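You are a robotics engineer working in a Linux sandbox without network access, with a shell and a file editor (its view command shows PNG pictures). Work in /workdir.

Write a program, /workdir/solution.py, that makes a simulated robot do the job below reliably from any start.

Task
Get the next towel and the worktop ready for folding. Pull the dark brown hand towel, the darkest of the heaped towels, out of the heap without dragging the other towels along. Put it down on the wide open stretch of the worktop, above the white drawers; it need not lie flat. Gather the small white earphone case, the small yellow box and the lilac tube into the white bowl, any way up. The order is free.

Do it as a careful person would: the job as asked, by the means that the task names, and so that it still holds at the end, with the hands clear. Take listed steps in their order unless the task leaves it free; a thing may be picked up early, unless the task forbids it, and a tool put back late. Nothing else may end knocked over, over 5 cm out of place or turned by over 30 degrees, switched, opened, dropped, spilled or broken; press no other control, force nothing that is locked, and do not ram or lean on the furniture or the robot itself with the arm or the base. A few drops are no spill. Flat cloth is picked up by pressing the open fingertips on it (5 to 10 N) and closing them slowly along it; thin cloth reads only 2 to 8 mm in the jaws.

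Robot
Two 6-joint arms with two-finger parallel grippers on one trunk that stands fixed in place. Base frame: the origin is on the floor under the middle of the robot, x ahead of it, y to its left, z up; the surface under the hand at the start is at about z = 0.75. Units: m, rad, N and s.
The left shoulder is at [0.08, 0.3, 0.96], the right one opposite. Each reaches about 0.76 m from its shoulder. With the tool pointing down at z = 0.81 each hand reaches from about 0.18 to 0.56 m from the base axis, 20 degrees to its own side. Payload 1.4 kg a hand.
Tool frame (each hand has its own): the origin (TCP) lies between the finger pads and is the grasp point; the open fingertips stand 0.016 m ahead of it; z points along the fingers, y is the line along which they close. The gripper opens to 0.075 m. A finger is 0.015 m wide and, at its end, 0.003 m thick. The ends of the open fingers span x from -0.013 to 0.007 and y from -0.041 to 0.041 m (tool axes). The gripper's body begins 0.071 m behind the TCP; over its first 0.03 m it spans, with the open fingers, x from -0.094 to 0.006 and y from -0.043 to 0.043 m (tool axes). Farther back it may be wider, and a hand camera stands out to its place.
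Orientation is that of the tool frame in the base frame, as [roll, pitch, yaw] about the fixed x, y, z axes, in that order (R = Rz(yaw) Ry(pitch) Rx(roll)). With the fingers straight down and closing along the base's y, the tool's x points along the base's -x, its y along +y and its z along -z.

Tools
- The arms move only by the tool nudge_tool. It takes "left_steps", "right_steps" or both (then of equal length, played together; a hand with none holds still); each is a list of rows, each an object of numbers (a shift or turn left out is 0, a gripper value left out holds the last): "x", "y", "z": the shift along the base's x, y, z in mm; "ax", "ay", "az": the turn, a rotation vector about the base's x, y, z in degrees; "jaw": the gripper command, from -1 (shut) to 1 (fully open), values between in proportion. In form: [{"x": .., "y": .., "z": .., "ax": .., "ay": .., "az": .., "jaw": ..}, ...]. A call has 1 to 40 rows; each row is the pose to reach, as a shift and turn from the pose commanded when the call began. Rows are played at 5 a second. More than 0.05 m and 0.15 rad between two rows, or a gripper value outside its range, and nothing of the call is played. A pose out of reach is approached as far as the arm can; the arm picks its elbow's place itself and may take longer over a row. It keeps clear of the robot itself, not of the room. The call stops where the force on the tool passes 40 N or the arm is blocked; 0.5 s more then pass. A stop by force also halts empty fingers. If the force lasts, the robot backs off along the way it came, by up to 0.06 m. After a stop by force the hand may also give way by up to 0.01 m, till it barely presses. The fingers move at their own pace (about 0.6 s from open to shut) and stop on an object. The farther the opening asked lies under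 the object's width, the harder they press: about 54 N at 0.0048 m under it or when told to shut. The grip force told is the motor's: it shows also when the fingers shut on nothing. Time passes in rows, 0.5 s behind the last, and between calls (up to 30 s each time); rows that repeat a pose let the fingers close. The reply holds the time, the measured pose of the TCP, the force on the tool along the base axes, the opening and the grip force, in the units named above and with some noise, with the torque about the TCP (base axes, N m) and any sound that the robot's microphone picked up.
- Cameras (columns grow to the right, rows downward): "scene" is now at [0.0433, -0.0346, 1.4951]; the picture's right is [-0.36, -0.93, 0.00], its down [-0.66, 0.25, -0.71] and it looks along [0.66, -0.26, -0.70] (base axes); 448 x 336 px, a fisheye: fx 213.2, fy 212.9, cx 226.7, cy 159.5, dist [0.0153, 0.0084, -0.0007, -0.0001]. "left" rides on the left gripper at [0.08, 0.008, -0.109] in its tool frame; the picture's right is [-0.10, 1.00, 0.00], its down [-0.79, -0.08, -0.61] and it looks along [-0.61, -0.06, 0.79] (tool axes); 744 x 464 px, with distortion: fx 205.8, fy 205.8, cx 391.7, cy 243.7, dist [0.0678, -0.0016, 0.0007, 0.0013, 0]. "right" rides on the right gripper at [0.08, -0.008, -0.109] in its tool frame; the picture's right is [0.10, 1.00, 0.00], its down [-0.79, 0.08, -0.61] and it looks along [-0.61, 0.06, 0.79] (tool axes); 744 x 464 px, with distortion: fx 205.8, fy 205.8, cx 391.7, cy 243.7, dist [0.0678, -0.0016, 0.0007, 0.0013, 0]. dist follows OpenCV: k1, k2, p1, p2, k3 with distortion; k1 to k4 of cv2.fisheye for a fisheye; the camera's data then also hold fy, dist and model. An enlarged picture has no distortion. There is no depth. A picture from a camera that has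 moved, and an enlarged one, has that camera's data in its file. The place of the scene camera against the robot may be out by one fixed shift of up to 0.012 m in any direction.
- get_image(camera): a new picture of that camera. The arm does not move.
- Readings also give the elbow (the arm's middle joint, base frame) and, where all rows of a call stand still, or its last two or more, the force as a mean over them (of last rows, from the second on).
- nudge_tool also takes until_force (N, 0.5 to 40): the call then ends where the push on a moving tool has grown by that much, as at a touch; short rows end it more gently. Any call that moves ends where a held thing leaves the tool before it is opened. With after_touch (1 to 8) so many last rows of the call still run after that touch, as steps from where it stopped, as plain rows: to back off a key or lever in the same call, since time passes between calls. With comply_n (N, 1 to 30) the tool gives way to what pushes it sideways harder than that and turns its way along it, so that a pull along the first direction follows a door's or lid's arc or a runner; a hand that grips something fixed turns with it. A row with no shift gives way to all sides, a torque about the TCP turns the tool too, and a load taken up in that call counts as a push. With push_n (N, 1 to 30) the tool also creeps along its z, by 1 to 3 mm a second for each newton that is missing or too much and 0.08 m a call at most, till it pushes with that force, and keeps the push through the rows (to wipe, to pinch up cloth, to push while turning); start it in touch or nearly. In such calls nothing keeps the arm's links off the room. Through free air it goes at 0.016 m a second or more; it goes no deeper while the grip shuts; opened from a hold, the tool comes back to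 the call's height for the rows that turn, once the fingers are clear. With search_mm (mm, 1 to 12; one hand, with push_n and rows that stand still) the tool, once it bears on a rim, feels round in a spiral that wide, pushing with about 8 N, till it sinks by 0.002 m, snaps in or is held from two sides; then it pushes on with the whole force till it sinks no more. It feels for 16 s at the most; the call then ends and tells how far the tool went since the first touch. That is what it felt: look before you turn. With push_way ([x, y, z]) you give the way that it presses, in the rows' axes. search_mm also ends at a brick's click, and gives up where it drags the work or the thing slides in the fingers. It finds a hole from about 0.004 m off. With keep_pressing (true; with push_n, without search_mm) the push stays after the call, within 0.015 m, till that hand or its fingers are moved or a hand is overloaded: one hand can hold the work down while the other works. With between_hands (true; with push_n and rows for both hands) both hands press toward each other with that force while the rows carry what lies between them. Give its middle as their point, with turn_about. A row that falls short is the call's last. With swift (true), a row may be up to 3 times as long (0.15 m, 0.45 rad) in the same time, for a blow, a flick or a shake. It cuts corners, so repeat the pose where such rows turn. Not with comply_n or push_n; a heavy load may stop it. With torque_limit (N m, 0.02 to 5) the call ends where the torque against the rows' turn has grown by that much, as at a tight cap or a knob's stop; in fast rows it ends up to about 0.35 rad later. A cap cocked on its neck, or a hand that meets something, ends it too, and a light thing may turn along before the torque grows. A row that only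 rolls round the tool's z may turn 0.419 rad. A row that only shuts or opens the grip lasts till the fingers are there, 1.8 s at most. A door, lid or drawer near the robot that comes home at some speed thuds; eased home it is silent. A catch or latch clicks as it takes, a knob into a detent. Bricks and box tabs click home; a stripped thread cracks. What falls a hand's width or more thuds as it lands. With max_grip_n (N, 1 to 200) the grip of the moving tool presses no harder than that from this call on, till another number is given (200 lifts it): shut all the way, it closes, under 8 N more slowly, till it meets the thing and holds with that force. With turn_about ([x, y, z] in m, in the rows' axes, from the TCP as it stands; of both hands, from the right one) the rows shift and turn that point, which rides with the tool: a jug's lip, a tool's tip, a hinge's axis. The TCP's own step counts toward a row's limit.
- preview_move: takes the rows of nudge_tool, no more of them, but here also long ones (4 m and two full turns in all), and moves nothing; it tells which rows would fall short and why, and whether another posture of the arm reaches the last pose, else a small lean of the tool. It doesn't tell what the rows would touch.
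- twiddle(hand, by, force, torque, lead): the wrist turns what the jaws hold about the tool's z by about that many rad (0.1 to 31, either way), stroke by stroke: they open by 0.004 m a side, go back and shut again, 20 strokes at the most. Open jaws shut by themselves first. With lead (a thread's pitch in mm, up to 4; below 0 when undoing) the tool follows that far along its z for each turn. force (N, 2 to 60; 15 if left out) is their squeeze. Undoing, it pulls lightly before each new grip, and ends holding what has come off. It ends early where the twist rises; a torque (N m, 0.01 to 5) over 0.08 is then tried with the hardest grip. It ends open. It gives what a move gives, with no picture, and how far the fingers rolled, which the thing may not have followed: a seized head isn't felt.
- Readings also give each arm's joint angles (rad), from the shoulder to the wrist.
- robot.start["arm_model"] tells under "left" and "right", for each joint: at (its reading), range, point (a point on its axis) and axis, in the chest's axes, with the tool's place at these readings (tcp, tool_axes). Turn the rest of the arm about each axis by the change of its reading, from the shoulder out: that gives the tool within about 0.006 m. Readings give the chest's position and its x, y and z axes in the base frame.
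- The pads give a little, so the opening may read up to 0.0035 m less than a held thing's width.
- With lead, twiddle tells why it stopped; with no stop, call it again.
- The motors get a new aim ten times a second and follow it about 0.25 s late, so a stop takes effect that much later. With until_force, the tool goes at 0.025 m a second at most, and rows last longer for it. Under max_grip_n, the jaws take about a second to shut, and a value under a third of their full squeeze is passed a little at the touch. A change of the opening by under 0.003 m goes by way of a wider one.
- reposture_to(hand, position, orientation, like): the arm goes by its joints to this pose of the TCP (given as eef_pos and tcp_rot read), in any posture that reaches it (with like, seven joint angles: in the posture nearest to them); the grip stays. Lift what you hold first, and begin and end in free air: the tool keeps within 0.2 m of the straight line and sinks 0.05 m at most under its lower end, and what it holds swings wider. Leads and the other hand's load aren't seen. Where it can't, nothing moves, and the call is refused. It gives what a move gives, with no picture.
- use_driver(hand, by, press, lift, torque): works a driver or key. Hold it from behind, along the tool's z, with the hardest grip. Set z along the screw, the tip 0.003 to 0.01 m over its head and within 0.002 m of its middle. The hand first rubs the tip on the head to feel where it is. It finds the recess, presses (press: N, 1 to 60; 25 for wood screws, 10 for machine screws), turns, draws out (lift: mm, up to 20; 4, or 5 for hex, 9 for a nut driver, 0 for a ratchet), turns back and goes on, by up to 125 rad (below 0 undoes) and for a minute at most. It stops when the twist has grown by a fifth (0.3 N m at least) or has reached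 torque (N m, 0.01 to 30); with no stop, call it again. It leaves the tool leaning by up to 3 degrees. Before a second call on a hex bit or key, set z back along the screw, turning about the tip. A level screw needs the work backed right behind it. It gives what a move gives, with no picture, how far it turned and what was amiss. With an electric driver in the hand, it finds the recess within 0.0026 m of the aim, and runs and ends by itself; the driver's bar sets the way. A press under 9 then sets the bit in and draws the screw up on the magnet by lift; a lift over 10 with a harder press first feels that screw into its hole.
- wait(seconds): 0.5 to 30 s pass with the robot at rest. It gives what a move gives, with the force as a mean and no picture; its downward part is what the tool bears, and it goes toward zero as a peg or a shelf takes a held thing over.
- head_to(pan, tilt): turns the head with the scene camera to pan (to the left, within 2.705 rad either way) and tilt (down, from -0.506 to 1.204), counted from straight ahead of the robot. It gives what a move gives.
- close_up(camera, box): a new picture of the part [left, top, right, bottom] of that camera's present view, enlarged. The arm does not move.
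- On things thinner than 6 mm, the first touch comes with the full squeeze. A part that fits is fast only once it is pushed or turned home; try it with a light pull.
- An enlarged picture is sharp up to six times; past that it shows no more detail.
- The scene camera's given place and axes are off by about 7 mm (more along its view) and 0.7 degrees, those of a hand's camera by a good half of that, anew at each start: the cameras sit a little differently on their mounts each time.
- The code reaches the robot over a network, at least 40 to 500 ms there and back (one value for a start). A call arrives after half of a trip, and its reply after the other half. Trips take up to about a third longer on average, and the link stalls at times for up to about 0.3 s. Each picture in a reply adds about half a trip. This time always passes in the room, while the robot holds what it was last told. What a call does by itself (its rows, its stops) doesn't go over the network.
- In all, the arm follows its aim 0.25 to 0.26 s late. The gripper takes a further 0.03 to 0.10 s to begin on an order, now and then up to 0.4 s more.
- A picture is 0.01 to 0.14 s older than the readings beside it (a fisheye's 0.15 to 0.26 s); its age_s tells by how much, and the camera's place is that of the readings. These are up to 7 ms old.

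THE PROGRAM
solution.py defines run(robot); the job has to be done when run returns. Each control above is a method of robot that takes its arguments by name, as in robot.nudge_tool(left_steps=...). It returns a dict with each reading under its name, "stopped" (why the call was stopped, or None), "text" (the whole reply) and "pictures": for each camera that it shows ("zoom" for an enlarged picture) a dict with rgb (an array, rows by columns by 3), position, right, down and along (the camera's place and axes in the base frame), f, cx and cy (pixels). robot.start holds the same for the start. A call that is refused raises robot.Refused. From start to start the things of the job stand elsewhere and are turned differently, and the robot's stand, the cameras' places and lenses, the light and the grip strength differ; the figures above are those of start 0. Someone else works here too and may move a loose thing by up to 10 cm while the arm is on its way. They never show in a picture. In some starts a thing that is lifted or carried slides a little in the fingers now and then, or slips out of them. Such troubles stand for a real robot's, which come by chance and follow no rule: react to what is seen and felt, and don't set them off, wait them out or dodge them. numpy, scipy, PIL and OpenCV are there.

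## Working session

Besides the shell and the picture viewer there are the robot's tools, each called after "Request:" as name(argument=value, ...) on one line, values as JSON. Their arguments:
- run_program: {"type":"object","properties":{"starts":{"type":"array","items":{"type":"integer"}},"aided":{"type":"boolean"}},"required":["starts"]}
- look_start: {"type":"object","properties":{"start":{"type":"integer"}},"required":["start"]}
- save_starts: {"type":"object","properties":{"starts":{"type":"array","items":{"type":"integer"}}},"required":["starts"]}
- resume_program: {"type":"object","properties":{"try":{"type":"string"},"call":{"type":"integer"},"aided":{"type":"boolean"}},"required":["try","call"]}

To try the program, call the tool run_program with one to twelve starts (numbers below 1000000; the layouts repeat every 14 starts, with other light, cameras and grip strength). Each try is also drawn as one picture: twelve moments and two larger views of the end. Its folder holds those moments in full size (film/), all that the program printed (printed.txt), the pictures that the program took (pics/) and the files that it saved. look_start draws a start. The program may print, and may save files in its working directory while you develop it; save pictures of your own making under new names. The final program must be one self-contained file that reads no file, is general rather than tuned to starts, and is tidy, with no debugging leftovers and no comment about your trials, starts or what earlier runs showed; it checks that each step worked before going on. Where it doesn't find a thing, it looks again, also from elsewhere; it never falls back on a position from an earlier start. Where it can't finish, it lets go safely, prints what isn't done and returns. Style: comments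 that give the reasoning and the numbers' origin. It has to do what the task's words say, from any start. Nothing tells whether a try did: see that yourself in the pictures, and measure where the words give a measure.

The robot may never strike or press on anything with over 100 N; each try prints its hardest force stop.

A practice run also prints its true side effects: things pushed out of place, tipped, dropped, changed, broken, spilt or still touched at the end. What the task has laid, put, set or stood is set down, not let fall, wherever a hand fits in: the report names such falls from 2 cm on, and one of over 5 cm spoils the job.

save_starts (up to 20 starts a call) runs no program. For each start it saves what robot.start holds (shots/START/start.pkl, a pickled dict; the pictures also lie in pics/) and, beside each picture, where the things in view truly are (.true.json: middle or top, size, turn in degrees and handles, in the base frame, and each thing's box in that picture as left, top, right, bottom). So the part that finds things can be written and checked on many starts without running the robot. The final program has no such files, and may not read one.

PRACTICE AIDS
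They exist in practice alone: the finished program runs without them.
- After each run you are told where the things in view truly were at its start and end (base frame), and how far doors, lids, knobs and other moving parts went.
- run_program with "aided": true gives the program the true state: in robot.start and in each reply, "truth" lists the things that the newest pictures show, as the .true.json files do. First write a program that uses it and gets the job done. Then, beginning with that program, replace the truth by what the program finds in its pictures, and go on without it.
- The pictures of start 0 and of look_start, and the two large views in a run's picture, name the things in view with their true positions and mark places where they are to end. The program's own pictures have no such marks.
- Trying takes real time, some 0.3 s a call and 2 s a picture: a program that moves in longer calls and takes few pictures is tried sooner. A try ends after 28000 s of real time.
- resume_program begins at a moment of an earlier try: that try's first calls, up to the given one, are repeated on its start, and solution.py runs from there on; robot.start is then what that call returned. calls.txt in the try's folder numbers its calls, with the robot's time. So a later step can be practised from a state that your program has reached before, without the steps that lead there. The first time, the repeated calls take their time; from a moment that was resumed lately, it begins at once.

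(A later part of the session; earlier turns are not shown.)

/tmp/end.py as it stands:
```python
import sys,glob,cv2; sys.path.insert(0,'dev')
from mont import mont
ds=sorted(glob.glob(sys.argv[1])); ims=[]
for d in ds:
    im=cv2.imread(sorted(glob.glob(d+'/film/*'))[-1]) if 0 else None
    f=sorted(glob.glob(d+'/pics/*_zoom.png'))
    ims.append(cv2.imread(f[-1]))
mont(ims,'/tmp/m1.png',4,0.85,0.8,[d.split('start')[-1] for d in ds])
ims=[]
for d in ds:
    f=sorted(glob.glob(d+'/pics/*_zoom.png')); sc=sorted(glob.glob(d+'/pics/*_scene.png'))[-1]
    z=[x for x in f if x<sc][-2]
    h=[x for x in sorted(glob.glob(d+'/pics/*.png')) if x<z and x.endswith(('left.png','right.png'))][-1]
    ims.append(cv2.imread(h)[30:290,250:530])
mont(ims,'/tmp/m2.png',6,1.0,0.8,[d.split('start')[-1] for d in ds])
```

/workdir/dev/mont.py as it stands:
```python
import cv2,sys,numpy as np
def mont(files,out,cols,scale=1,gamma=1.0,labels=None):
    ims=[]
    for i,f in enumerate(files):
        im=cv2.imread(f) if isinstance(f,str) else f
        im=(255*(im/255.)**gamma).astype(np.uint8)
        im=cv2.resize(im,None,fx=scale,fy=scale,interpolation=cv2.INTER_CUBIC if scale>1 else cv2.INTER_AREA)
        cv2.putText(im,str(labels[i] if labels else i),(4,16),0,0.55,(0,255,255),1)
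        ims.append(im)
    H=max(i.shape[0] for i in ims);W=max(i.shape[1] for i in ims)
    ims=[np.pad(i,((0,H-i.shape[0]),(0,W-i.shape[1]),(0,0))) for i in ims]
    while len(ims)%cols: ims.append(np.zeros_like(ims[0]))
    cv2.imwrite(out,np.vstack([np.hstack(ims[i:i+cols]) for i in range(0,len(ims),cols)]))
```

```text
start 6014: the program ran to its end; ended at 273 s after 170 calls; force stops 0; side effects: none; picture: runs/041_start6014/film.png
truly, at the start (base frame, m): dark brown hand towel middle [0.309, -0.735, 0.763], its own corners [[0.274, -0.887, 0.753], [0.143, -0.615, 0.754], [0.143, -0.685, 0.754], [0.241, -0.89, 0.759]], 27% lying open; folding top top [0.573, -0.276, 0.75], turned -135.0 degrees; white earphone case middle [0.3, -0.171, 0.763], turned 60.0 degrees; white bowl middle [0.481, 0.03, 0.781], turned 47.0 degrees; yellow plaster box middle [0.374, -0.064, 0.763], turned -139.0 degrees; lilac hand cream tube middle [0.391, -0.184, 0.758], turned -147.0 degrees; top white drawer unit drawer middle [0.353, -0.24, 0.639], slid to 0.0 (shut 0.0, open 0.475); slate grey hand towel middle [0.172, -0.699, 0.816], its own corners [[0.312, -0.777, 0.837], [0.051, -0.541, 0.735], [-0.019, -0.669, 0.819], [0.194, -0.922, 0.753]], 26% lying open
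truly, at the end (base frame, m): dark brown hand towel middle [0.65, -0.392, 0.779], its own corners [[0.683, -0.431, 0.753], [0.671, -0.285, 0.754], [0.608, -0.342, 0.753], [0.724, -0.427, 0.753]], 21% lying open; folding top top [0.573, -0.276, 0.75], turned -135.0 degrees; white earphone case middle [0.487, 0.015, 0.77], turned 18.0 degrees; white bowl middle [0.481, 0.03, 0.781], turned 47.0 degrees; yellow plaster box middle [0.474, 0.053, 0.774], turned -79.0 degrees; lilac hand cream tube middle [0.473, 0.003, 0.792], turned -47.0 degrees; slate grey hand towel middle [0.178, -0.689, 0.804], its own corners [[0.327, -0.748, 0.816], [0.049, -0.542, 0.733], [-0.02, -0.669, 0.819], [0.202, -0.904, 0.753]], 26% lying open; dark mauve bath towel middle [0.151, -0.754, 0.783], its own corners [[0.41, -0.728, 0.754], [-0.071, -0.757, 0.753], [-0.057, -0.663, 0.808], [0.374, -0.677, 0.828]], 12% lying open; black brush case middle [-0.178, -0.614, 0.788], turned -135.0 degrees; mauve grey bath towel middle [0.125, -0.848, 0.815], its own corners [[0.373, -0.788, 0.754], [-0.094, -0.707, 0.811], [-0.111, -0.791, 0.814], [0.379, -0.809, 0.829]], 13% lying open; clear box lid middle [-0.237, -0.666, 0.833], turned to -0.0 degrees (shut 0.0, open 100.0); grey make-up box middle [-0.223, -0.659, 0.786], turned -135.0 degrees; clear storage box middle [-0.235, -0.667, 0.79], turned -135.0 degrees; face towel carton middle [-0.276, -0.716, 0.789], turned -135.0 degrees; black lipstick middle [0.028, -0.97, 0.825], turned -35.0 degrees; black hair clip middle [-0.187, -0.873, 0.758], turned -151.0 degrees
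truly, parts that move: top white drawer unit drawer slides from 0 (shut) to 475 (open) mm: 0 at the start, 0 to 0 on the way, 0 at the end; clear box lid turns from 0 (shut) to 100 (open) degrees: -0 at the start, -0 to -0 on the way, -0 at the end; second white drawer unit drawer slides from 0 (shut) to 475 (open) mm: -0 at the start, -0 to -0 on the way, -0 at the end; third white drawer unit drawer slides from 0 (shut) to 475 (open) mm: 0 at the start, 0 to 0 on the way, 0 at the end; trolley castor turns from 0 (shut) to 360 (open) degrees: 0 at the start, 0 to 0 on the way, 0 at the end; trolley wheel turns from 0 (shut) to 360 (open) degrees: 0 at the start, 0 to 0 on the way, 0 at the end; right white cupboard door turns from 0 (shut) to 108 (open) degrees: 0 at the start, 0 to 0 on the way, 0 at the end; left arm of the rose gold glasses turns from 0 (shut) to 90 (open) degrees: 0.5 at the start, 0.5 to 0.8 on the way, 0.8 at the end
white earphone case: stopped in row 7 (right hand): the held thing left the tool; the commanded pose is now the measured one
white earphone case: stopped in row 6 (right hand): the held thing left the tool; the commanded pose is now the measured one
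Done.

start 6015: the program ran to its end; ended at 185 s after 154 calls; force stops 0; side effects: none; picture: runs/041_start6015/film.png
truly, at the start (base frame, m): dark brown hand towel middle [0.309, -0.735, 0.763], its own corners [[0.274, -0.887, 0.753], [0.143, -0.615, 0.754], [0.143, -0.685, 0.754], [0.241, -0.89, 0.759]], 27% lying open; folding top top [0.573, -0.276, 0.75], turned -135.0 degrees; white earphone case middle [0.249, -0.222, 0.763], turned -42.0 degrees; white bowl middle [0.511, 0.038, 0.781], turned -175.0 degrees; yellow plaster box middle [0.361, -0.047, 0.763], turned -117.0 degrees; lilac hand cream tube middle [0.306, -0.156, 0.758], turned 167.0 degrees; top white drawer unit drawer middle [0.353, -0.24, 0.639], slid to 0.0 (shut 0.0, open 0.475); slate grey hand towel middle [0.172, -0.699, 0.816], its own corners [[0.312, -0.777, 0.837], [0.051, -0.541, 0.735], [-0.019, -0.669, 0.819], [0.194, -0.922, 0.753]], 26% lying open
truly, at the end (base frame, m): dark brown hand towel middle [0.61, -0.382, 0.778], its own corners [[0.625, -0.373, 0.753], [0.649, -0.324, 0.753], [0.448, -0.422, 0.756], [0.705, -0.454, 0.755]], 23% lying open; folding top top [0.573, -0.276, 0.75], turned -135.0 degrees; white earphone case middle [0.514, 0.021, 0.77], turned 8.0 degrees; white bowl middle [0.511, 0.038, 0.781], turned -175.0 degrees; yellow plaster box middle [0.511, 0.059, 0.773], turned -87.0 degrees; lilac hand cream tube middle [0.504, 0.049, 0.795], turned -144.0 degrees; slate grey hand towel middle [0.178, -0.689, 0.804], its own corners [[0.327, -0.746, 0.816], [0.049, -0.541, 0.734], [-0.02, -0.67, 0.819], [0.202, -0.904, 0.753]], 26% lying open; dark mauve bath towel middle [0.151, -0.753, 0.783], its own corners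 [[0.411, -0.728, 0.754], [-0.071, -0.757, 0.753], [-0.057, -0.664, 0.808], [0.374, -0.676, 0.827]], 12% lying open; black brush case middle [-0.178, -0.614, 0.788], turned -135.0 degrees; mauve grey bath towel middle [0.125, -0.848, 0.815], its own corners [[0.374, -0.788, 0.754], [-0.094, -0.707, 0.811], [-0.111, -0.791, 0.813], [0.378, -0.808, 0.828]], 13% lying open; clear box lid middle [-0.237, -0.666, 0.833], turned to -0.0 degrees (shut 0.0, open 100.0); grey make-up box middle [-0.223, -0.659, 0.786], turned -135.0 degrees; clear storage box middle [-0.235, -0.667, 0.79], turned -135.0 degrees; face towel carton middle [-0.276, -0.716, 0.789], turned -135.0 degrees; black lipstick middle [0.028, -0.97, 0.825], turned -35.0 degrees; black hair clip middle [-0.187, -0.873, 0.758], turned -151.0 degrees
truly, parts that move: top white drawer unit drawer slides from 0 (shut) to 475 (open) mm: 0 at the start, 0 to 0 on the way, 0 at the end; clear box lid turns from 0 (shut) to 100 (open) degrees: -0 at the start, -0 to -0 on the way, -0 at the end; second white drawer unit drawer slides from 0 (shut) to 475 (open) mm: -0 at the start, -0 to -0 on the way, -0 at the end; third white drawer unit drawer slides from 0 (shut) to 475 (open) mm: 0 at the start, 0 to 0 on the way, 0 at the end; trolley castor turns from 0 (shut) to 360 (open) degrees: 0 at the start, 0 to 0 on the way, 0 at the end; trolley wheel turns from 0 (shut) to 360 (open) degrees: 0 at the start, 0 to 0 on the way, 0 at the end; right white cupboard door turns from 0 (shut) to 108 (open) degrees: 0 at the start, 0 to 0 on the way, 0 at the end; left arm of the rose gold glasses turns from 0 (shut) to 90 (open) degrees: 0.5 at the start, 0.5 to 0.8 on the way, 0.8 at the end
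white earphone case: stopped in row 6 (right hand): the held thing left the tool; the commanded pose is now the measured one
Done.

start 6016: the program ran to its end; ended at 158 s after 119 calls; force stops 0; side effects: none; picture: runs/041_start6016/film.png
truly, at the start (base frame, m): dark brown hand towel middle [0.309, -0.806, 0.763], its own corners [[0.274, -0.958, 0.753], [0.143, -0.686, 0.754], [0.143, -0.756, 0.754], [0.241, -0.961, 0.759]], 27% lying open; folding top top [0.573, -0.346, 0.75], turned -135.0 degrees; white earphone case middle [0.267, -0.209, 0.763], turned -157.0 degrees; white bowl middle [0.547, -0.043, 0.781], turned 47.0 degrees; yellow plaster box middle [0.391, -0.151, 0.763], turned 38.0 degrees; lilac hand cream tube middle [0.457, -0.22, 0.758], turned 23.0 degrees; top white drawer unit drawer middle [0.353, -0.31, 0.639], slid to 0.0 (shut 0.0, open 0.475)
truly, at the end (base frame, m): dark brown hand towel middle [0.599, -0.437, 0.778], its own corners [[0.695, -0.384, 0.753], [0.578, -0.366, 0.753], [0.566, -0.415, 0.753], [0.689, -0.501, 0.756]], 20% lying open; folding top top [0.573, -0.346, 0.75], turned -135.0 degrees; white earphone case middle [0.55, -0.057, 0.77], turned -180.0 degrees; white bowl middle [0.547, -0.043, 0.781], turned 47.0 degrees; yellow plaster box middle [0.545, -0.01, 0.776], turned 96.0 degrees; lilac hand cream tube middle [0.545, -0.052, 0.792], turned 116.0 degrees; slate grey hand towel middle [0.178, -0.759, 0.804], its own corners [[0.328, -0.815, 0.815], [0.049, -0.612, 0.733], [-0.02, -0.74, 0.819], [0.202, -0.974, 0.753]], 26% lying open; black brush case middle [-0.178, -0.685, 0.788], turned -135.0 degrees; dark mauve bath towel middle [0.152, -0.824, 0.783], its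 own corners [[0.412, -0.8, 0.754], [-0.071, -0.828, 0.753], [-0.057, -0.734, 0.808], [0.375, -0.747, 0.827]], 12% lying open; clear box lid middle [-0.237, -0.736, 0.833], turned to -0.0 degrees (shut 0.0, open 100.0); grey make-up box middle [-0.223, -0.73, 0.786], turned -135.0 degrees; mauve grey bath towel middle [0.125, -0.918, 0.814], its own corners [[0.374, -0.858, 0.754], [-0.094, -0.778, 0.811], [-0.111, -0.862, 0.813], [0.378, -0.879, 0.828]], 13% lying open; clear storage box middle [-0.235, -0.738, 0.79], turned -135.0 degrees; face towel carton middle [-0.276, -0.787, 0.789], turned -135.0 degrees
truly, parts that move: top white drawer unit drawer slides from 0 (shut) to 475 (open) mm: 0 at the start, 0 to 0 on the way, 0 at the end; clear box lid turns from 0 (shut) to 100 (open) degrees: -0 at the start, -0 to -0 on the way, -0 at the end; second white drawer unit drawer slides from 0 (shut) to 475 (open) mm: -0 at the start, -0 to -0 on the way, -0 at the end; third white drawer unit drawer slides from 0 (shut) to 475 (open) mm: 0 at the start, 0 to 0 on the way, 0 at the end; trolley castor turns from 0 (shut) to 360 (open) degrees: 0 at the start, 0 to 0 on the way, 0 at the end; trolley wheel turns from 0 (shut) to 360 (open) degrees: 0 at the start, 0 to 0 on the way, 0 at the end; right white cupboard door turns from 0 (shut) to 108 (open) degrees: 0 at the start, 0 to 0 on the way, 0 at the end; left arm of the rose gold glasses turns from 0 (shut) to 90 (open) degrees: 0.5 at the start, 0.5 to 0.8 on the way, 0.8 at the end
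Done.

start 6017: the program ran to its end; ended at 171 s after 125 calls; force stops 0; side effects: none; picture: runs/041_start6017/film.png
truly, at the start (base frame, m): dark brown hand towel middle [0.274, -0.77, 0.763], its own corners [[0.238, -0.922, 0.753], [0.107, -0.651, 0.754], [0.108, -0.721, 0.754], [0.205, -0.925, 0.759]], 27% lying open; folding top top [0.537, -0.311, 0.75], turned -135.0 degrees; white earphone case middle [0.308, -0.18, 0.763], turned 168.0 degrees; white bowl middle [0.482, -0.004, 0.781], turned 39.0 degrees; yellow plaster box middle [0.319, -0.074, 0.763], turned 58.0 degrees; lilac hand cream tube middle [0.35, -0.255, 0.758], turned -140.0 degrees; top white drawer unit drawer middle [0.318, -0.275, 0.639], slid to 0.0 (shut 0.0, open 0.475)
truly, at the end (base frame, m): dark brown hand towel middle [0.609, -0.375, 0.782], its own corners [[0.634, -0.393, 0.753], [0.585, -0.312, 0.754], [0.538, -0.373, 0.753], [0.703, -0.386, 0.755]], 19% lying open; folding top top [0.537, -0.311, 0.75], turned -135.0 degrees; white earphone case middle [0.482, -0.02, 0.77], turned -173.0 degrees; white bowl middle [0.482, -0.004, 0.781], turned 39.0 degrees; yellow plaster box middle [0.476, 0.017, 0.773], turned 99.0 degrees; lilac hand cream tube middle [0.457, -0.022, 0.792], turned -86.0 degrees; slate grey hand towel middle [0.143, -0.725, 0.804], its own corners [[0.293, -0.782, 0.816], [0.014, -0.577, 0.734], [-0.055, -0.705, 0.819], [0.167, -0.939, 0.753]], 26% lying open; dark mauve bath towel middle [0.116, -0.789, 0.783], its own corners [[0.376, -0.766, 0.754], [-0.107, -0.792, 0.753], [-0.092, -0.699, 0.808], [0.34, -0.712, 0.826]], 12% lying open; black brush case middle [-0.214, -0.649, 0.788], turned -135.0 degrees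; mauve grey bath towel middle [0.089, -0.883, 0.815], its own corners [[0.338, -0.823, 0.754], [-0.13, -0.743, 0.811], [-0.147, -0.826, 0.814], [0.343, -0.844, 0.829]], 13% lying open; clear box lid middle [-0.272, -0.701, 0.833], turned to -0.0 degrees (shut 0.0, open 100.0); grey make-up box middle [-0.259, -0.694, 0.786], turned -135.0 degrees; clear storage box middle [-0.271, -0.702, 0.79], turned -135.0 degrees; face towel carton middle [-0.312, -0.752, 0.789], turned -135.0 degrees
truly, parts that move: top white drawer unit drawer slides from 0 (shut) to 475 (open) mm: 0 at the start, 0 to 0 on the way, 0 at the end; clear box lid turns from 0 (shut) to 100 (open) degrees: -0 at the start, -0 to -0 on the way, -0 at the end; second white drawer unit drawer slides from 0 (shut) to 475 (open) mm: -0 at the start, -0 to -0 on the way, -0 at the end; third white drawer unit drawer slides from 0 (shut) to 475 (open) mm: 0 at the start, 0 to 0 on the way, 0 at the end; trolley castor turns from 0 (shut) to 360 (open) degrees: 0 at the start, 0 to 0 on the way, 0 at the end; trolley wheel turns from 0 (shut) to 360 (open) degrees: 0 at the start, 0 to 0 on the way, 0 at the end; right white cupboard door turns from 0 (shut) to 108 (open) degrees: 0 at the start, 0 to 0 on the way, 0 at the end; left arm of the rose gold glasses turns from 0 (shut) to 90 (open) degrees: 0.5 at the start, 0.5 to 0.8 on the way, 0.8 at the end
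Done.

start 6018: the program ran to its end; ended at 169 s after 151 calls; force stops 0; side effects: none; picture: runs/041_start6018/film.png
truly, at the start (base frame, m): dark brown hand towel middle [0.309, -0.735, 0.763], its own corners [[0.274, -0.887, 0.753], [0.143, -0.615, 0.754], [0.143, -0.685, 0.754], [0.241, -0.89, 0.759]], 27% lying open; folding top top [0.573, -0.276, 0.75], turned -135.0 degrees; white earphone case middle [0.391, -0.107, 0.763], turned 41.0 degrees; white bowl middle [0.52, 0.151, 0.781], turned -58.0 degrees; yellow plaster box middle [0.336, -0.057, 0.763], turned 147.0 degrees; lilac hand cream tube middle [0.508, -0.115, 0.758], turned 22.0 degrees; top white drawer unit drawer middle [0.353, -0.24, 0.639], slid to 0.0 (shut 0.0, open 0.475)
truly, at the end (base frame, m): dark brown hand towel middle [0.632, -0.285, 0.784], its own corners [[0.676, -0.259, 0.753], [0.606, -0.244, 0.753], [0.576, -0.298, 0.753], [0.741, -0.311, 0.755]], 19% lying open; white earphone case middle [0.512, 0.167, 0.773], turned -159.0 degrees; white bowl middle [0.52, 0.151, 0.781], turned -58.0 degrees; yellow plaster box middle [0.527, 0.133, 0.773], turned -67.0 degrees; lilac hand cream tube middle [0.511, 0.147, 0.793], turned 120.0 degrees; slate grey hand towel middle [0.178, -0.69, 0.804], its own corners [[0.329, -0.749, 0.816], [0.05, -0.541, 0.735], [-0.02, -0.669, 0.819], [0.202, -0.905, 0.753]], 26% lying open; dark mauve bath towel middle [0.152, -0.754, 0.783], its own corners [[0.412, -0.731, 0.754], [-0.071, -0.757, 0.753], [-0.057, -0.663, 0.808], [0.376, -0.679, 0.826]], 12% lying open; black brush case middle [-0.178, -0.614, 0.788], turned -135.0 degrees; mauve grey bath towel middle [0.125, -0.848, 0.815], its own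 corners [[0.375, -0.792, 0.754], [-0.094, -0.707, 0.811], [-0.111, -0.791, 0.813], [0.378, -0.81, 0.829]], 13% lying open; clear box lid middle [-0.237, -0.666, 0.833], turned to -0.0 degrees (shut 0.0, open 100.0); grey make-up box middle [-0.223, -0.659, 0.786], turned -135.0 degrees; clear storage box middle [-0.235, -0.667, 0.79], turned -135.0 degrees; face towel carton middle [-0.276, -0.716, 0.789], turned -135.0 degrees; black lipstick middle [0.028, -0.97, 0.825], turned -35.0 degrees; black hair clip middle [-0.187, -0.873, 0.758], turned -151.0 degrees; blue tub lid middle [0.021, -0.993, 0.814], turned -135.0 degrees
truly, parts that move: top white drawer unit drawer slides from 0 (shut) to 475 (open) mm: 0 at the start, 0 to 0 on the way, 0 at the end; clear box lid turns from 0 (shut) to 100 (open) degrees: -0 at the start, -0 to -0 on the way, -0 at the end; trolley castor turns from 0 (shut) to 360 (open) degrees: 0 at the start, 0 to 0 on the way, 0 at the end; second white drawer unit drawer slides from 0 (shut) to 475 (open) mm: -0 at the start, -0 to -0 on the way, -0 at the end; trolley wheel turns from 0 (shut) to 360 (open) degrees: 0 at the start, 0 to 0 on the way, 0 at the end; right white cupboard door turns from 0 (shut) to 108 (open) degrees: 0 at the start, 0 to 0 on the way, 0 at the end; third white drawer unit drawer slides from 0 (shut) to 475 (open) mm: 0 at the start, 0 to 0 on the way, 0 at the end; left arm of the rose gold glasses turns from 0 (shut) to 90 (open) degrees: 0.5 at the start, 0.5 to 0.8 on the way, 0.8 at the end
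Done.
```

```bash
cd /workdir; python3 /tmp/end.py 'runs/041_*'; ls -la /tmp/m1.png /tmp/m2.png
```

```text
-rw-r--r-- 1 agent agent 2310428 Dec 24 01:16 /tmp/m1.png
-rw-r--r-- 1 agent agent 1253364 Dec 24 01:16 /tmp/m2.png
```

View /tmp/m1.png

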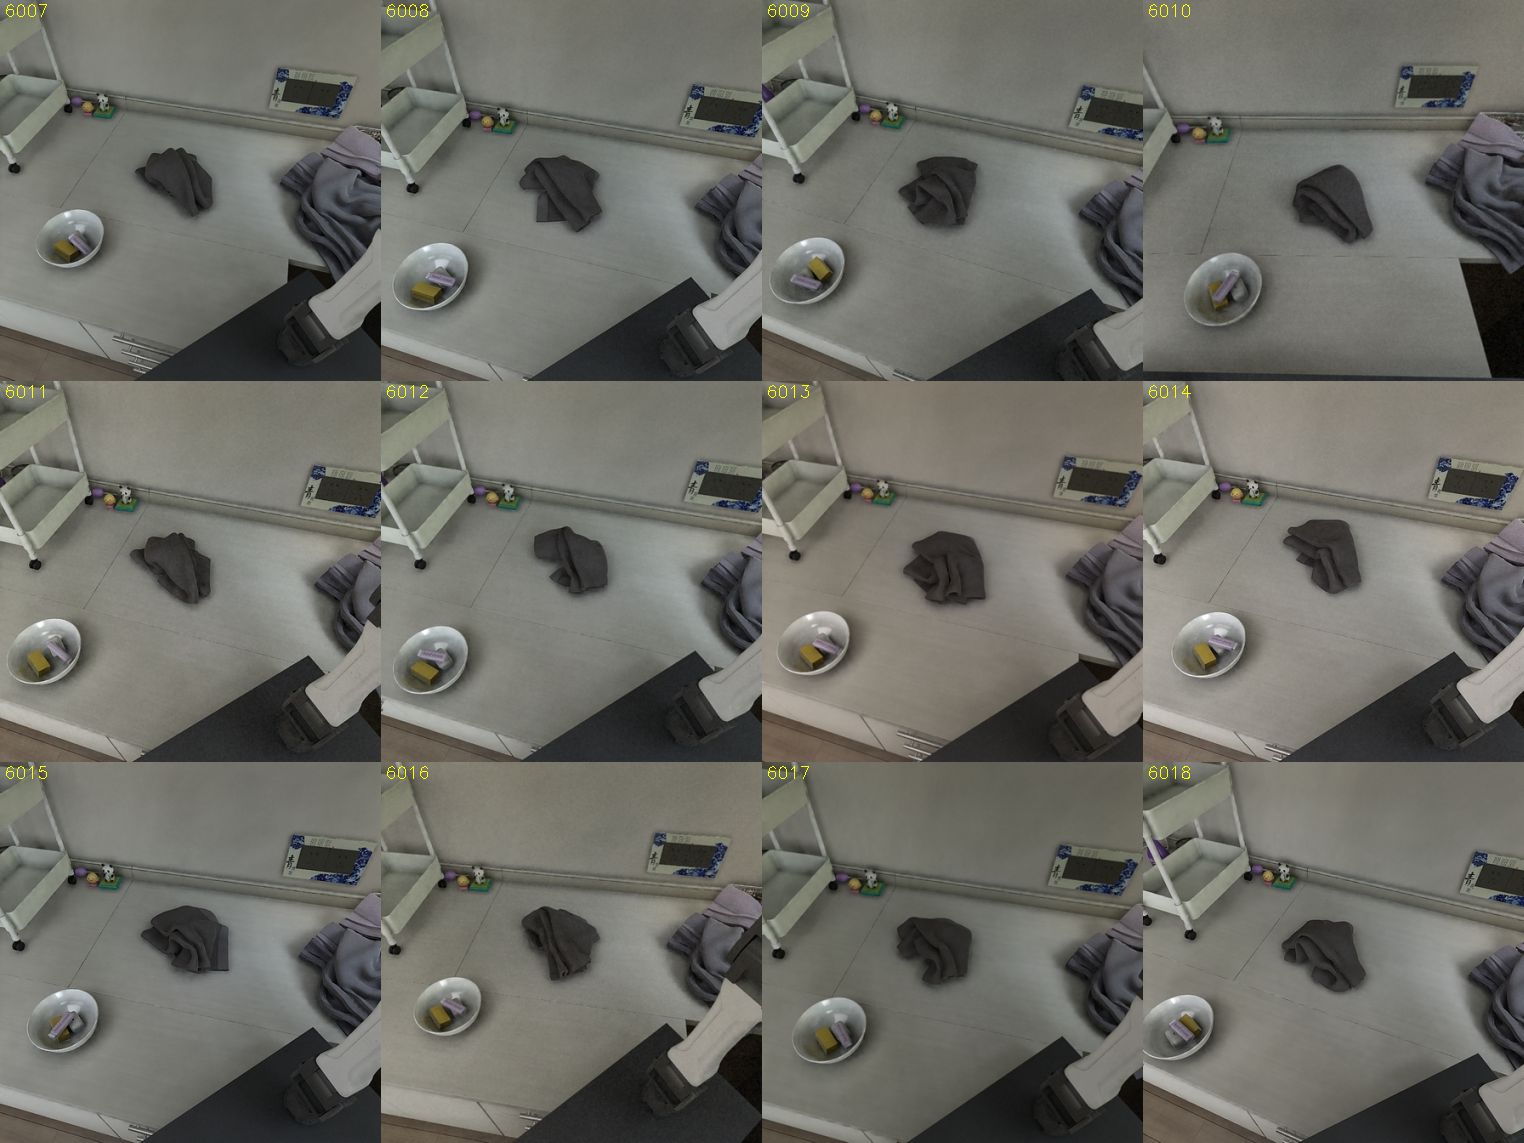

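View /tmp/m2.png

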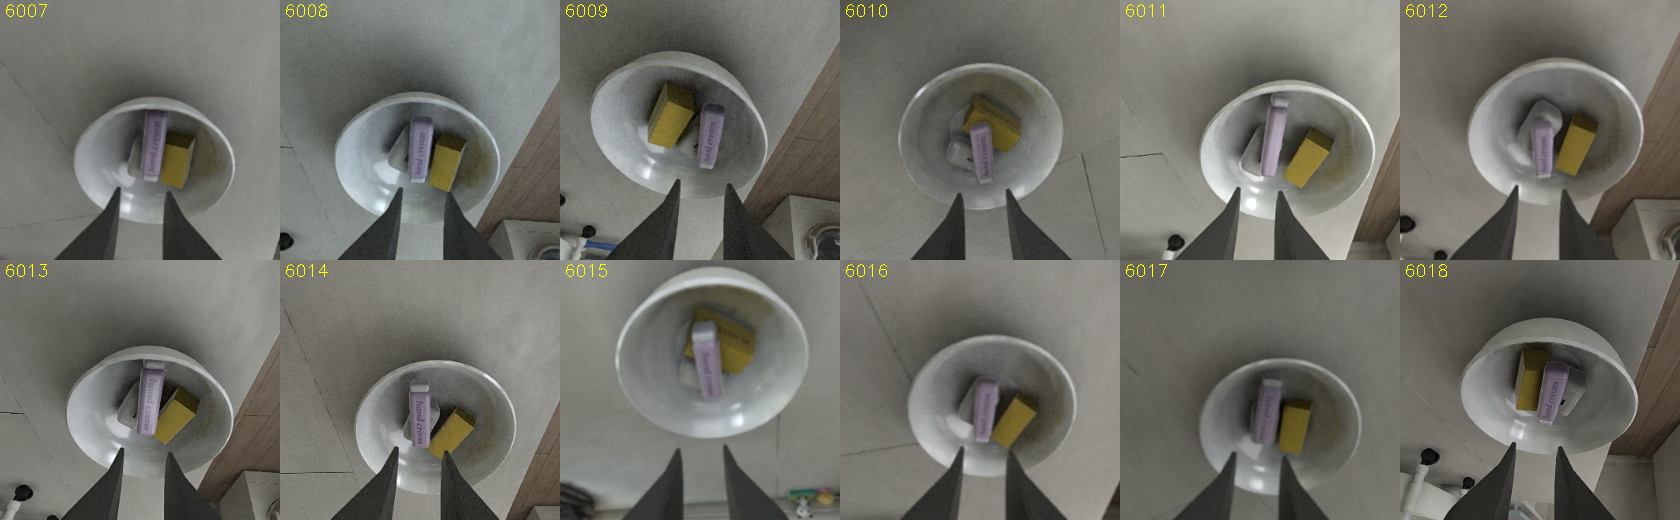

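```bash
cd /workdir; cmp solution.py dev/final_v5.py && echo same; ls runs/041_start6008 runs/041_start6008/pics | head -60; sed -n 25,75p runs/041_start6008/calls.txt | cut -c1-170; cat dev/mont.py | head -30
```

```text
same
runs/041_start6008:
calls.txt
film
film.png
pics
printed.txt
solution.py

runs/041_start6008/pics:
000_left.json
000_left.png
000_right.json
000_right.png
000_scene.json
000_scene.png
007_zoom.json
007_zoom.png
012_right.json
012_right.png
017_right.json
017_right.png
021_right.json
021_right.png
029_right.json
029_right.png
036_right.json
036_right.png
048_left.json
048_left.png
051_left.json
051_left.png
055_left.json
055_left.png
067_zoom.json
067_zoom.png
075_right.json
075_right.png
078_right.json
078_right.png
081_right.json
081_right.png
088_right.json
088_right.png
095_right.json
095_right.png
100_right.json
100_right.png
103_right.json
103_right.png
107_right.json
107_right.png
111_right.json
111_right.png
115_right.json
115_right.png
122_right.json
122_right.png
129_zoom.json
129_zoom.png
132_zoom.json
25 30.9 s preview_move
26 34.1 s nudge_tool
27 35.1 s nudge_tool
28 35.1 s preview_move
29 37.1 s nudge_tool
30 37.2 s get_image
31 38.4 s preview_move
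32 42.9 s nudge_tool
33 43.0 s preview_move
34 45.0 s nudge_tool
35 46.0 s nudge_tool
36 46.0 s preview_move
37 50.6 s nudge_tool
38 50.6 s preview_move
39 52.2 s nudge_tool
40 52.3 s get_image
41 52.5 s preview_move
42 54.1 s nudge_tool
43 54.2 s get_image
44 54.4 s preview_move
45 56.8 s nudge_tool
46 56.8 s get_image
47 60.9 s nudge_tool
48 61.0 s preview_move
49 61.0 s preview_move
50 62.7 s nudge_tool
51 62.8 s preview_move
52 67.3 s nudge_tool
53 67.4 s preview_move
54 69.0 s nudge_tool
55 70.0 s head_to
56 70.1 s close_up
57 75.1 s nudge_tool
58 75.2 s preview_move
59 79.7 s nudge_tool
60 79.8 s preview_move
61 80.7 s nudge_tool
62 80.8 s get_image
63 81.2 s preview_move
64 82.8 s nudge_tool
65 82.8 s get_image
66 83.1 s preview_move
67 85.4 s nudge_tool
68 85.5 s get_image
69 88.7 s nudge_tool
70 88.7 s preview_move
71 90.5 s nudge_tool
72 90.7 s preview_move
73 92.5 s nudge_tool
74 92.5 s get_image
75 93.5 s preview_move
import cv2,sys,numpy as np
def mont(files,out,cols,scale=1,gamma=1.0,labels=None):
    ims=[]
    for i,f in enumerate(files):
        im=cv2.imread(f) if isinstance(f,str) else f
        im=(255*(im/255.)**gamma).astype(np.uint8)
        im=cv2.resize(im,None,fx=scale,fy=scale,interpolation=cv2.INTER_CUBIC if scale>1 else cv2.INTER_AREA)
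        cv2.putText(im,str(labels[i] if labels else i),(4,16),0,0.55,(0,255,255),1)
        ims.append(im)
    H=max(i.shape[0] for i in ims);W=max(i.shape[1] for i in ims)
    ims=[np.pad(i,((0,H-i.shape[0]),(0,W-i.shape[1]),(0,0))) for i in ims]
    while len(ims)%cols: ims.append(np.zeros_like(ims[0]))
    cv2.imwrite(out,np.vstack([np.hstack(ims[i:i+cols]) for i in range(0,len(ims),cols)]))
```

Request:
run_program(starts=[6019,6020], aided=false)

```text
start 6019: the program ran to its end; ended at 190 s after 158 calls; force stops 0; side effects: none; picture: runs/042_start6019/film.png
truly, at the start (base frame, m): dark brown hand towel middle [0.274, -0.77, 0.763], its own corners [[0.238, -0.922, 0.753], [0.107, -0.651, 0.754], [0.108, -0.721, 0.754], [0.205, -0.925, 0.759]], 27% lying open; folding top top [0.537, -0.311, 0.75], turned -135.0 degrees; white earphone case middle [0.319, -0.066, 0.763], turned 61.0 degrees; white bowl middle [0.506, 0.062, 0.781], turned 68.0 degrees; yellow plaster box middle [0.308, -0.165, 0.763], turned 118.0 degrees; lilac hand cream tube middle [0.442, -0.22, 0.758], turned 7.0 degrees; top white drawer unit drawer middle [0.318, -0.275, 0.639], slid to 0.0 (shut 0.0, open 0.475)
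truly, at the end (base frame, m): dark brown hand towel middle [0.618, -0.38, 0.783], its own corners [[0.665, -0.413, 0.753], [0.61, -0.314, 0.754], [0.556, -0.363, 0.753], [0.723, -0.419, 0.754]], 18% lying open; folding top top [0.537, -0.311, 0.75], turned -135.0 degrees; white earphone case middle [0.509, 0.08, 0.77], turned 173.0 degrees; white bowl middle [0.506, 0.062, 0.781], turned 69.0 degrees; yellow plaster box middle [0.513, 0.042, 0.773], turned 96.0 degrees; lilac hand cream tube middle [0.489, 0.08, 0.792], turned 121.0 degrees; slate grey hand towel middle [0.142, -0.725, 0.805], its own corners [[0.292, -0.782, 0.815], [0.014, -0.577, 0.734], [-0.056, -0.705, 0.819], [0.168, -0.937, 0.753]], 26% lying open; dark mauve bath towel middle [0.115, -0.788, 0.783], its own corners [[0.372, -0.754, 0.754], [-0.107, -0.793, 0.753], [-0.093, -0.699, 0.808], [0.339, -0.71, 0.824]], 12% lying open; black brush case middle [-0.214, -0.649, 0.788], turned -135.0 degrees; mauve grey bath towel middle [0.09, -0.882, 0.814], its own corners [[0.337, -0.819, 0.754], [-0.13, -0.743, 0.811], [-0.146, -0.826, 0.814], [0.343, -0.842, 0.829]], 13% lying open; clear box lid middle [-0.272, -0.701, 0.833], turned to -0.0 degrees (shut 0.0, open 100.0); grey make-up box middle [-0.259, -0.694, 0.786], turned -135.0 degrees; clear storage box middle [-0.271, -0.702, 0.79], turned -135.0 degrees; face towel carton middle [-0.312, -0.752, 0.789], turned -135.0 degrees; black lipstick middle [-0.007, -1.006, 0.825], turned -35.0 degrees
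truly, parts that move: top white drawer unit drawer slides from 0 (shut) to 475 (open) mm: 0 at the start, 0 to 0 on the way, 0 at the end; clear box lid turns from 0 (shut) to 100 (open) degrees: -0 at the start, -0 to -0 on the way, -0 at the end; second white drawer unit drawer slides from 0 (shut) to 475 (open) mm: -0 at the start, -0 to -0 on the way, -0 at the end; trolley castor turns from 0 (shut) to 360 (open) degrees: 0 at the start, 0 to 0 on the way, 0 at the end; trolley wheel turns from 0 (shut) to 360 (open) degrees: 0 at the start, 0 to 0 on the way, 0 at the end; right white cupboard door turns from 0 (shut) to 108 (open) degrees: 0 at the start, 0 to 0 on the way, 0 at the end; third white drawer unit drawer slides from 0 (shut) to 475 (open) mm: 0 at the start, 0 to 0 on the way, 0 at the end; left arm of the rose gold glasses turns from 0 (shut) to 90 (open) degrees: 0.5 at the start, 0.5 to 0.7 on the way, 0.7 at the end
lilac tube: stopped in row 6 (right hand): the held thing left the tool; the commanded pose is now the measured one
Done.

start 6020: the program ran to its end; ended at 218 s after 179 calls; force stops 0; side effects: none; picture: runs/042_start6020/film.png
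truly, at the start (base frame, m): dark brown hand towel middle [0.38, -0.735, 0.763], its own corners [[0.344, -0.887, 0.753], [0.214, -0.615, 0.754], [0.214, -0.685, 0.754], [0.312, -0.89, 0.759]], 27% lying open; folding top top [0.644, -0.276, 0.75], turned -135.0 degrees; white earphone case middle [0.285, -0.19, 0.763], turned -94.0 degrees; white bowl middle [0.643, -0.007, 0.781], turned -120.0 degrees; yellow plaster box middle [0.438, -0.081, 0.763], turned 50.0 degrees; lilac hand cream tube middle [0.531, -0.249, 0.758], turned 174.0 degrees; top white drawer unit drawer middle [0.424, -0.24, 0.639], slid to 0.0 (shut 0.0, open 0.475)
truly, at the end (base frame, m): dark brown hand towel middle [0.58, -0.368, 0.779], its own corners [[0.625, -0.362, 0.753], [0.596, -0.296, 0.753], [0.537, -0.324, 0.753], [0.698, -0.435, 0.754]], 21% lying open; folding top top [0.644, -0.276, 0.75], turned -135.0 degrees; white earphone case middle [0.629, -0.002, 0.77], turned -81.0 degrees; white bowl middle [0.641, -0.007, 0.781], turned -123.0 degrees; yellow plaster box middle [0.606, -0.01, 0.794], turned 97.0 degrees; lilac hand cream tube middle [0.663, -0.031, 0.772], turned 120.0 degrees; black brush case middle [-0.107, -0.614, 0.788], turned -135.0 degrees; clear box lid middle [-0.166, -0.666, 0.833], turned to -0.0 degrees (shut 0.0, open 100.0); grey make-up box middle [-0.153, -0.659, 0.786], turned -135.0 degrees; slate grey hand towel middle [0.248, -0.688, 0.804], its own corners [[0.398, -0.745, 0.817], [0.12, -0.541, 0.734], [0.051, -0.67, 0.819], [0.273, -0.903, 0.753]], 26% lying open; clear storage box middle [-0.165, -0.667, 0.79], turned -135.0 degrees; dark mauve bath towel middle [0.222, -0.753, 0.783], its own corners [[0.482, -0.725, 0.754],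 [0.0, -0.757, 0.753], [0.014, -0.664, 0.808], [0.445, -0.674, 0.826]], 12% lying open; face towel carton middle [-0.206, -0.716, 0.789], turned -135.0 degrees; mauve grey bath towel middle [0.196, -0.847, 0.814], its own corners [[0.446, -0.788, 0.754], [-0.024, -0.707, 0.811], [-0.04, -0.791, 0.814], [0.449, -0.808, 0.826]], 13% lying open; black hair clip middle [-0.116, -0.873, 0.758], turned -151.0 degrees; pale blue case lid middle [-0.053, -0.956, 0.805], turned to -0.0 degrees (shut 0.0, open 100.0)
truly, parts that move: top white drawer unit drawer slides from 0 (shut) to 475 (open) mm: 0 at the start, 0 to 0 on the way, 0 at the end; clear box lid turns from 0 (shut) to 100 (open) degrees: -0 at the start, -0 to -0 on the way, -0 at the end; second white drawer unit drawer slides from 0 (shut) to 475 (open) mm: -0 at the start, -0 to -0 on the way, -0 at the end; third white drawer unit drawer slides from 0 (shut) to 475 (open) mm: 0 at the start, 0 to 0 on the way, 0 at the end; trolley castor turns from 0 (shut) to 360 (open) degrees: 0 at the start, 0 to 0 on the way, 0 at the end; trolley wheel turns from 0 (shut) to 360 (open) degrees: 0 at the start, 0 to 0 on the way, 0 at the end; right white cupboard door turns from 0 (shut) to 108 (open) degrees: 0 at the start, 0 to 0 on the way, 0 at the end; pale blue case lid turns from 0 (shut) to 100 (open) degrees: -0 at the start, -0 to -0 on the way, -0 at the end
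white earphone case: it is not in the fingers
lilac tube: stopped in row 6 (right hand): the held thing left the tool; the commanded pose is now the measured one
Done.
```

```bash
cd /workdir; cmp solution.py dev/final_v5.py && echo same; cmp solution.py runs/042_start6020/solution.py && echo same_as_run; ls runs/042_start6020/pics | grep png | tr '\n' ' '; echo; cat runs/042_start6020/printed.txt; python3 /tmp/end.py 'runs/042_*'; python3 - <<'E'
import sys,glob
sys.path.insert(0,'dev')
from mont import mont
f=sorted(glob.glob('runs/042_start6020/pics/*.png'))[3:]
mont(f[:30],'/tmp/a.png',6,0.4,0.8,[x.split('/')[-1] for x in f[:30]])
f=[f'runs/041_start6008/pics/{n}.png' for n in ('007_zoom','048_left','051_left','055_left','067_zoom','075_right')]
mont(f,'/tmp/b.png',3,0.7,0.8,[x.split('/')[-1] for x in f])
E
```

```text
same
same_as_run
000_left.png 000_right.png 000_scene.png 007_zoom.png 015_right.png 018_right.png 021_right.png 033_zoom.png 041_right.png 045_right.png 053_right.png 057_right.png 060_right.png 063_right.png 071_right.png 078_right.png 083_right.png 086_right.png 089_right.png 096_right.png 104_right.png 108_right.png 112_right.png 115_right.png 127_zoom.png 134_right.png 138_right.png 141_right.png 146_right.png 149_right.png 156_right.png 163_zoom.png 165_zoom.png 167_scene.png 171_right.png 174_right.png 206_zoom.png 
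white earphone case: it is not in the fingers
lilac tube: stopped in row 6 (right hand): the held thing left the tool; the commanded pose is now the measured one
Done.
```

View /tmp/a.png

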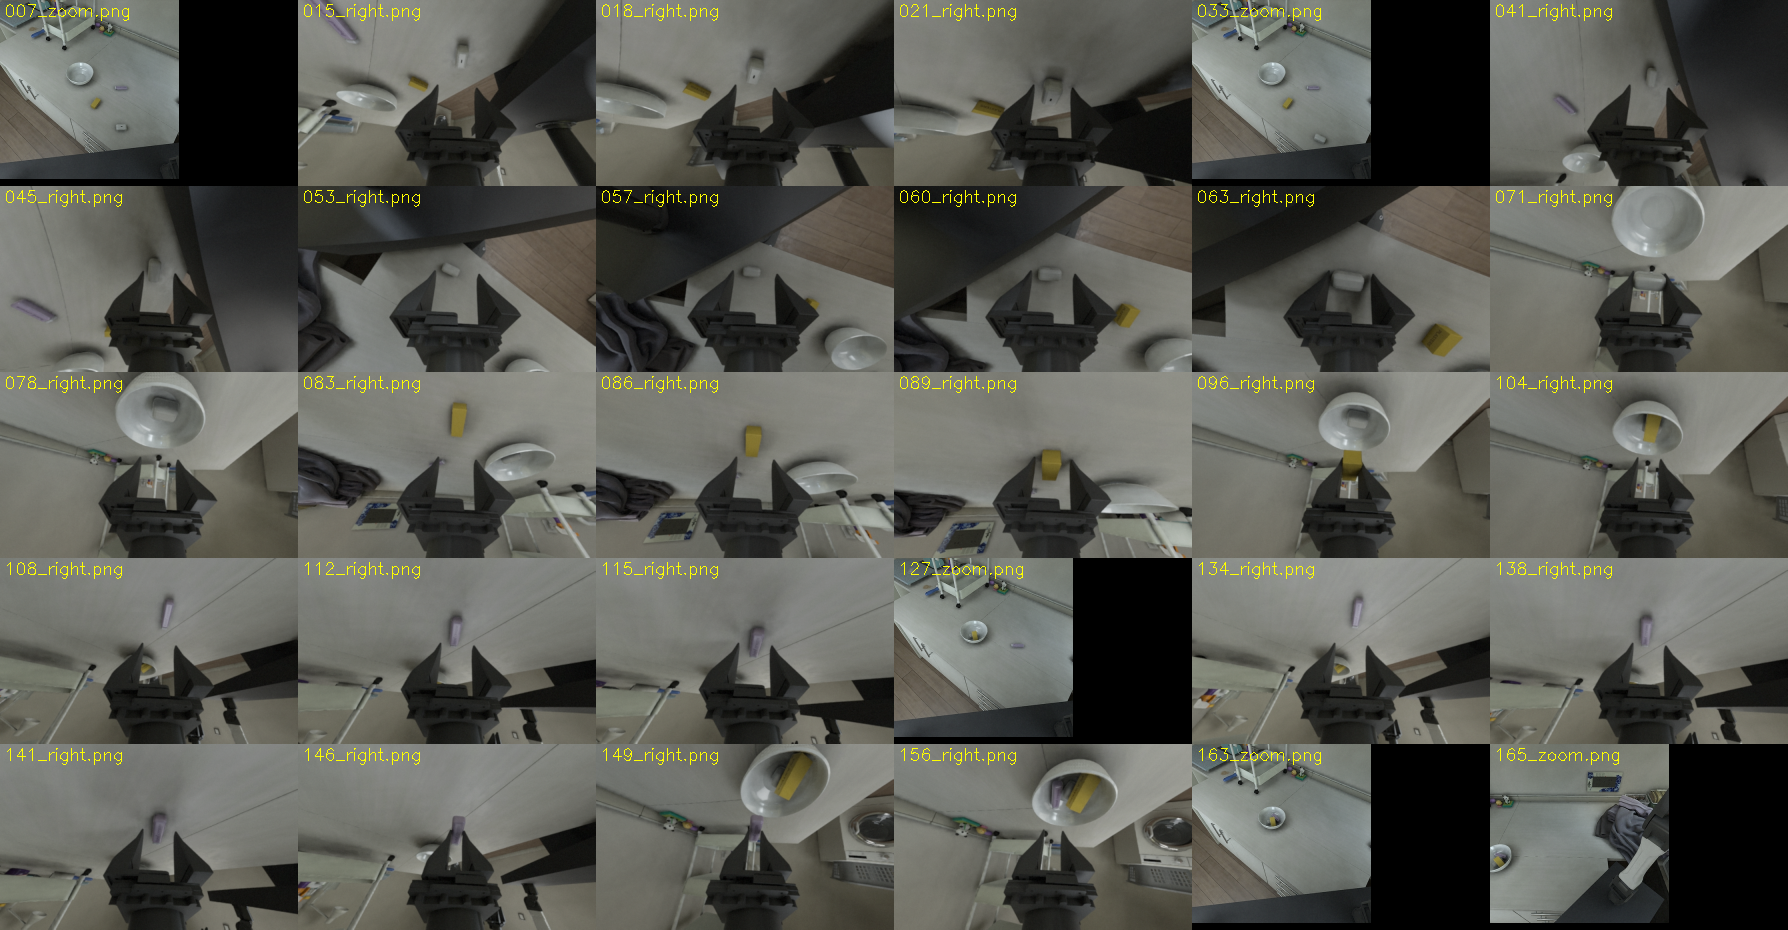

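View /tmp/b.png

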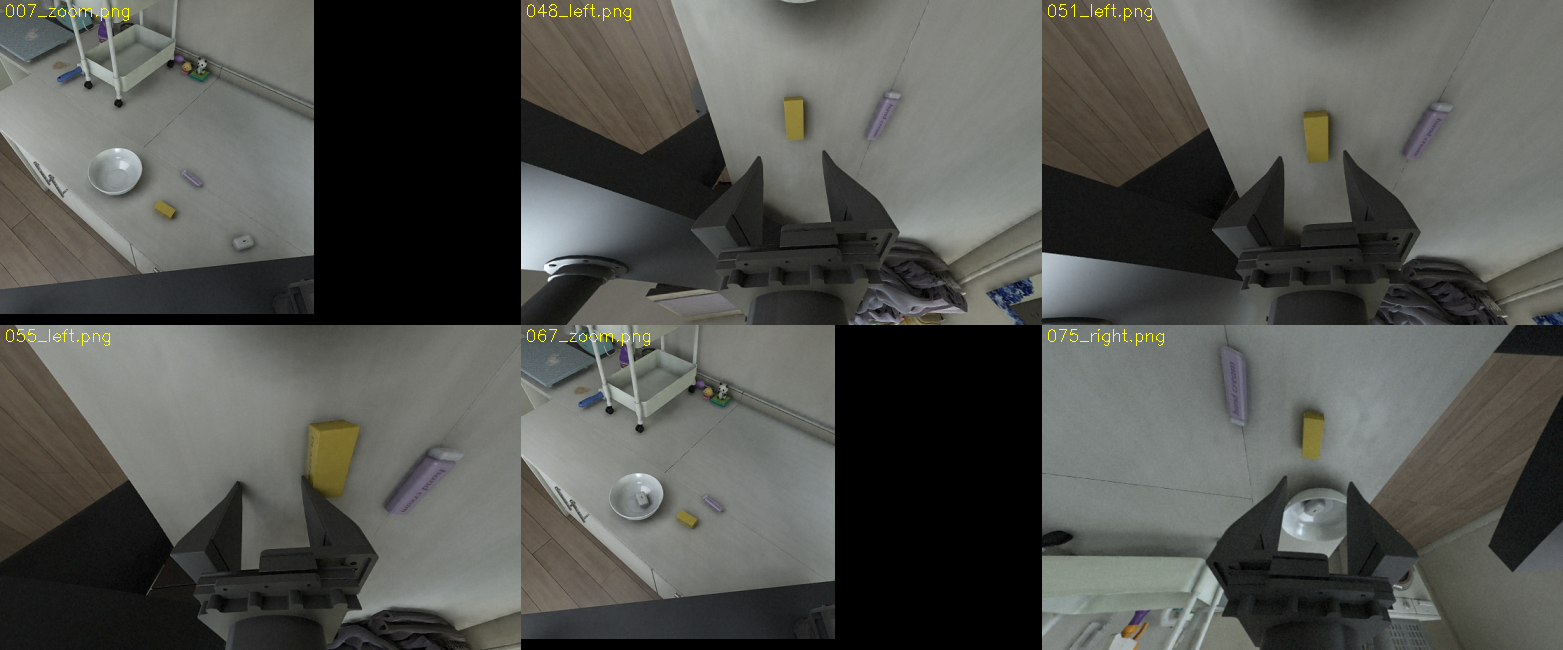

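View /tmp/m1.png

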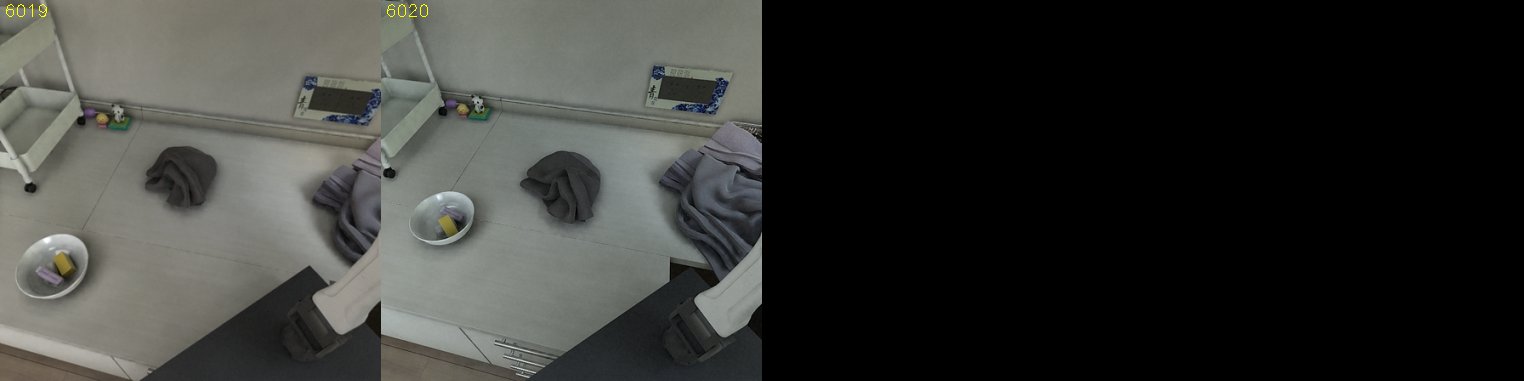

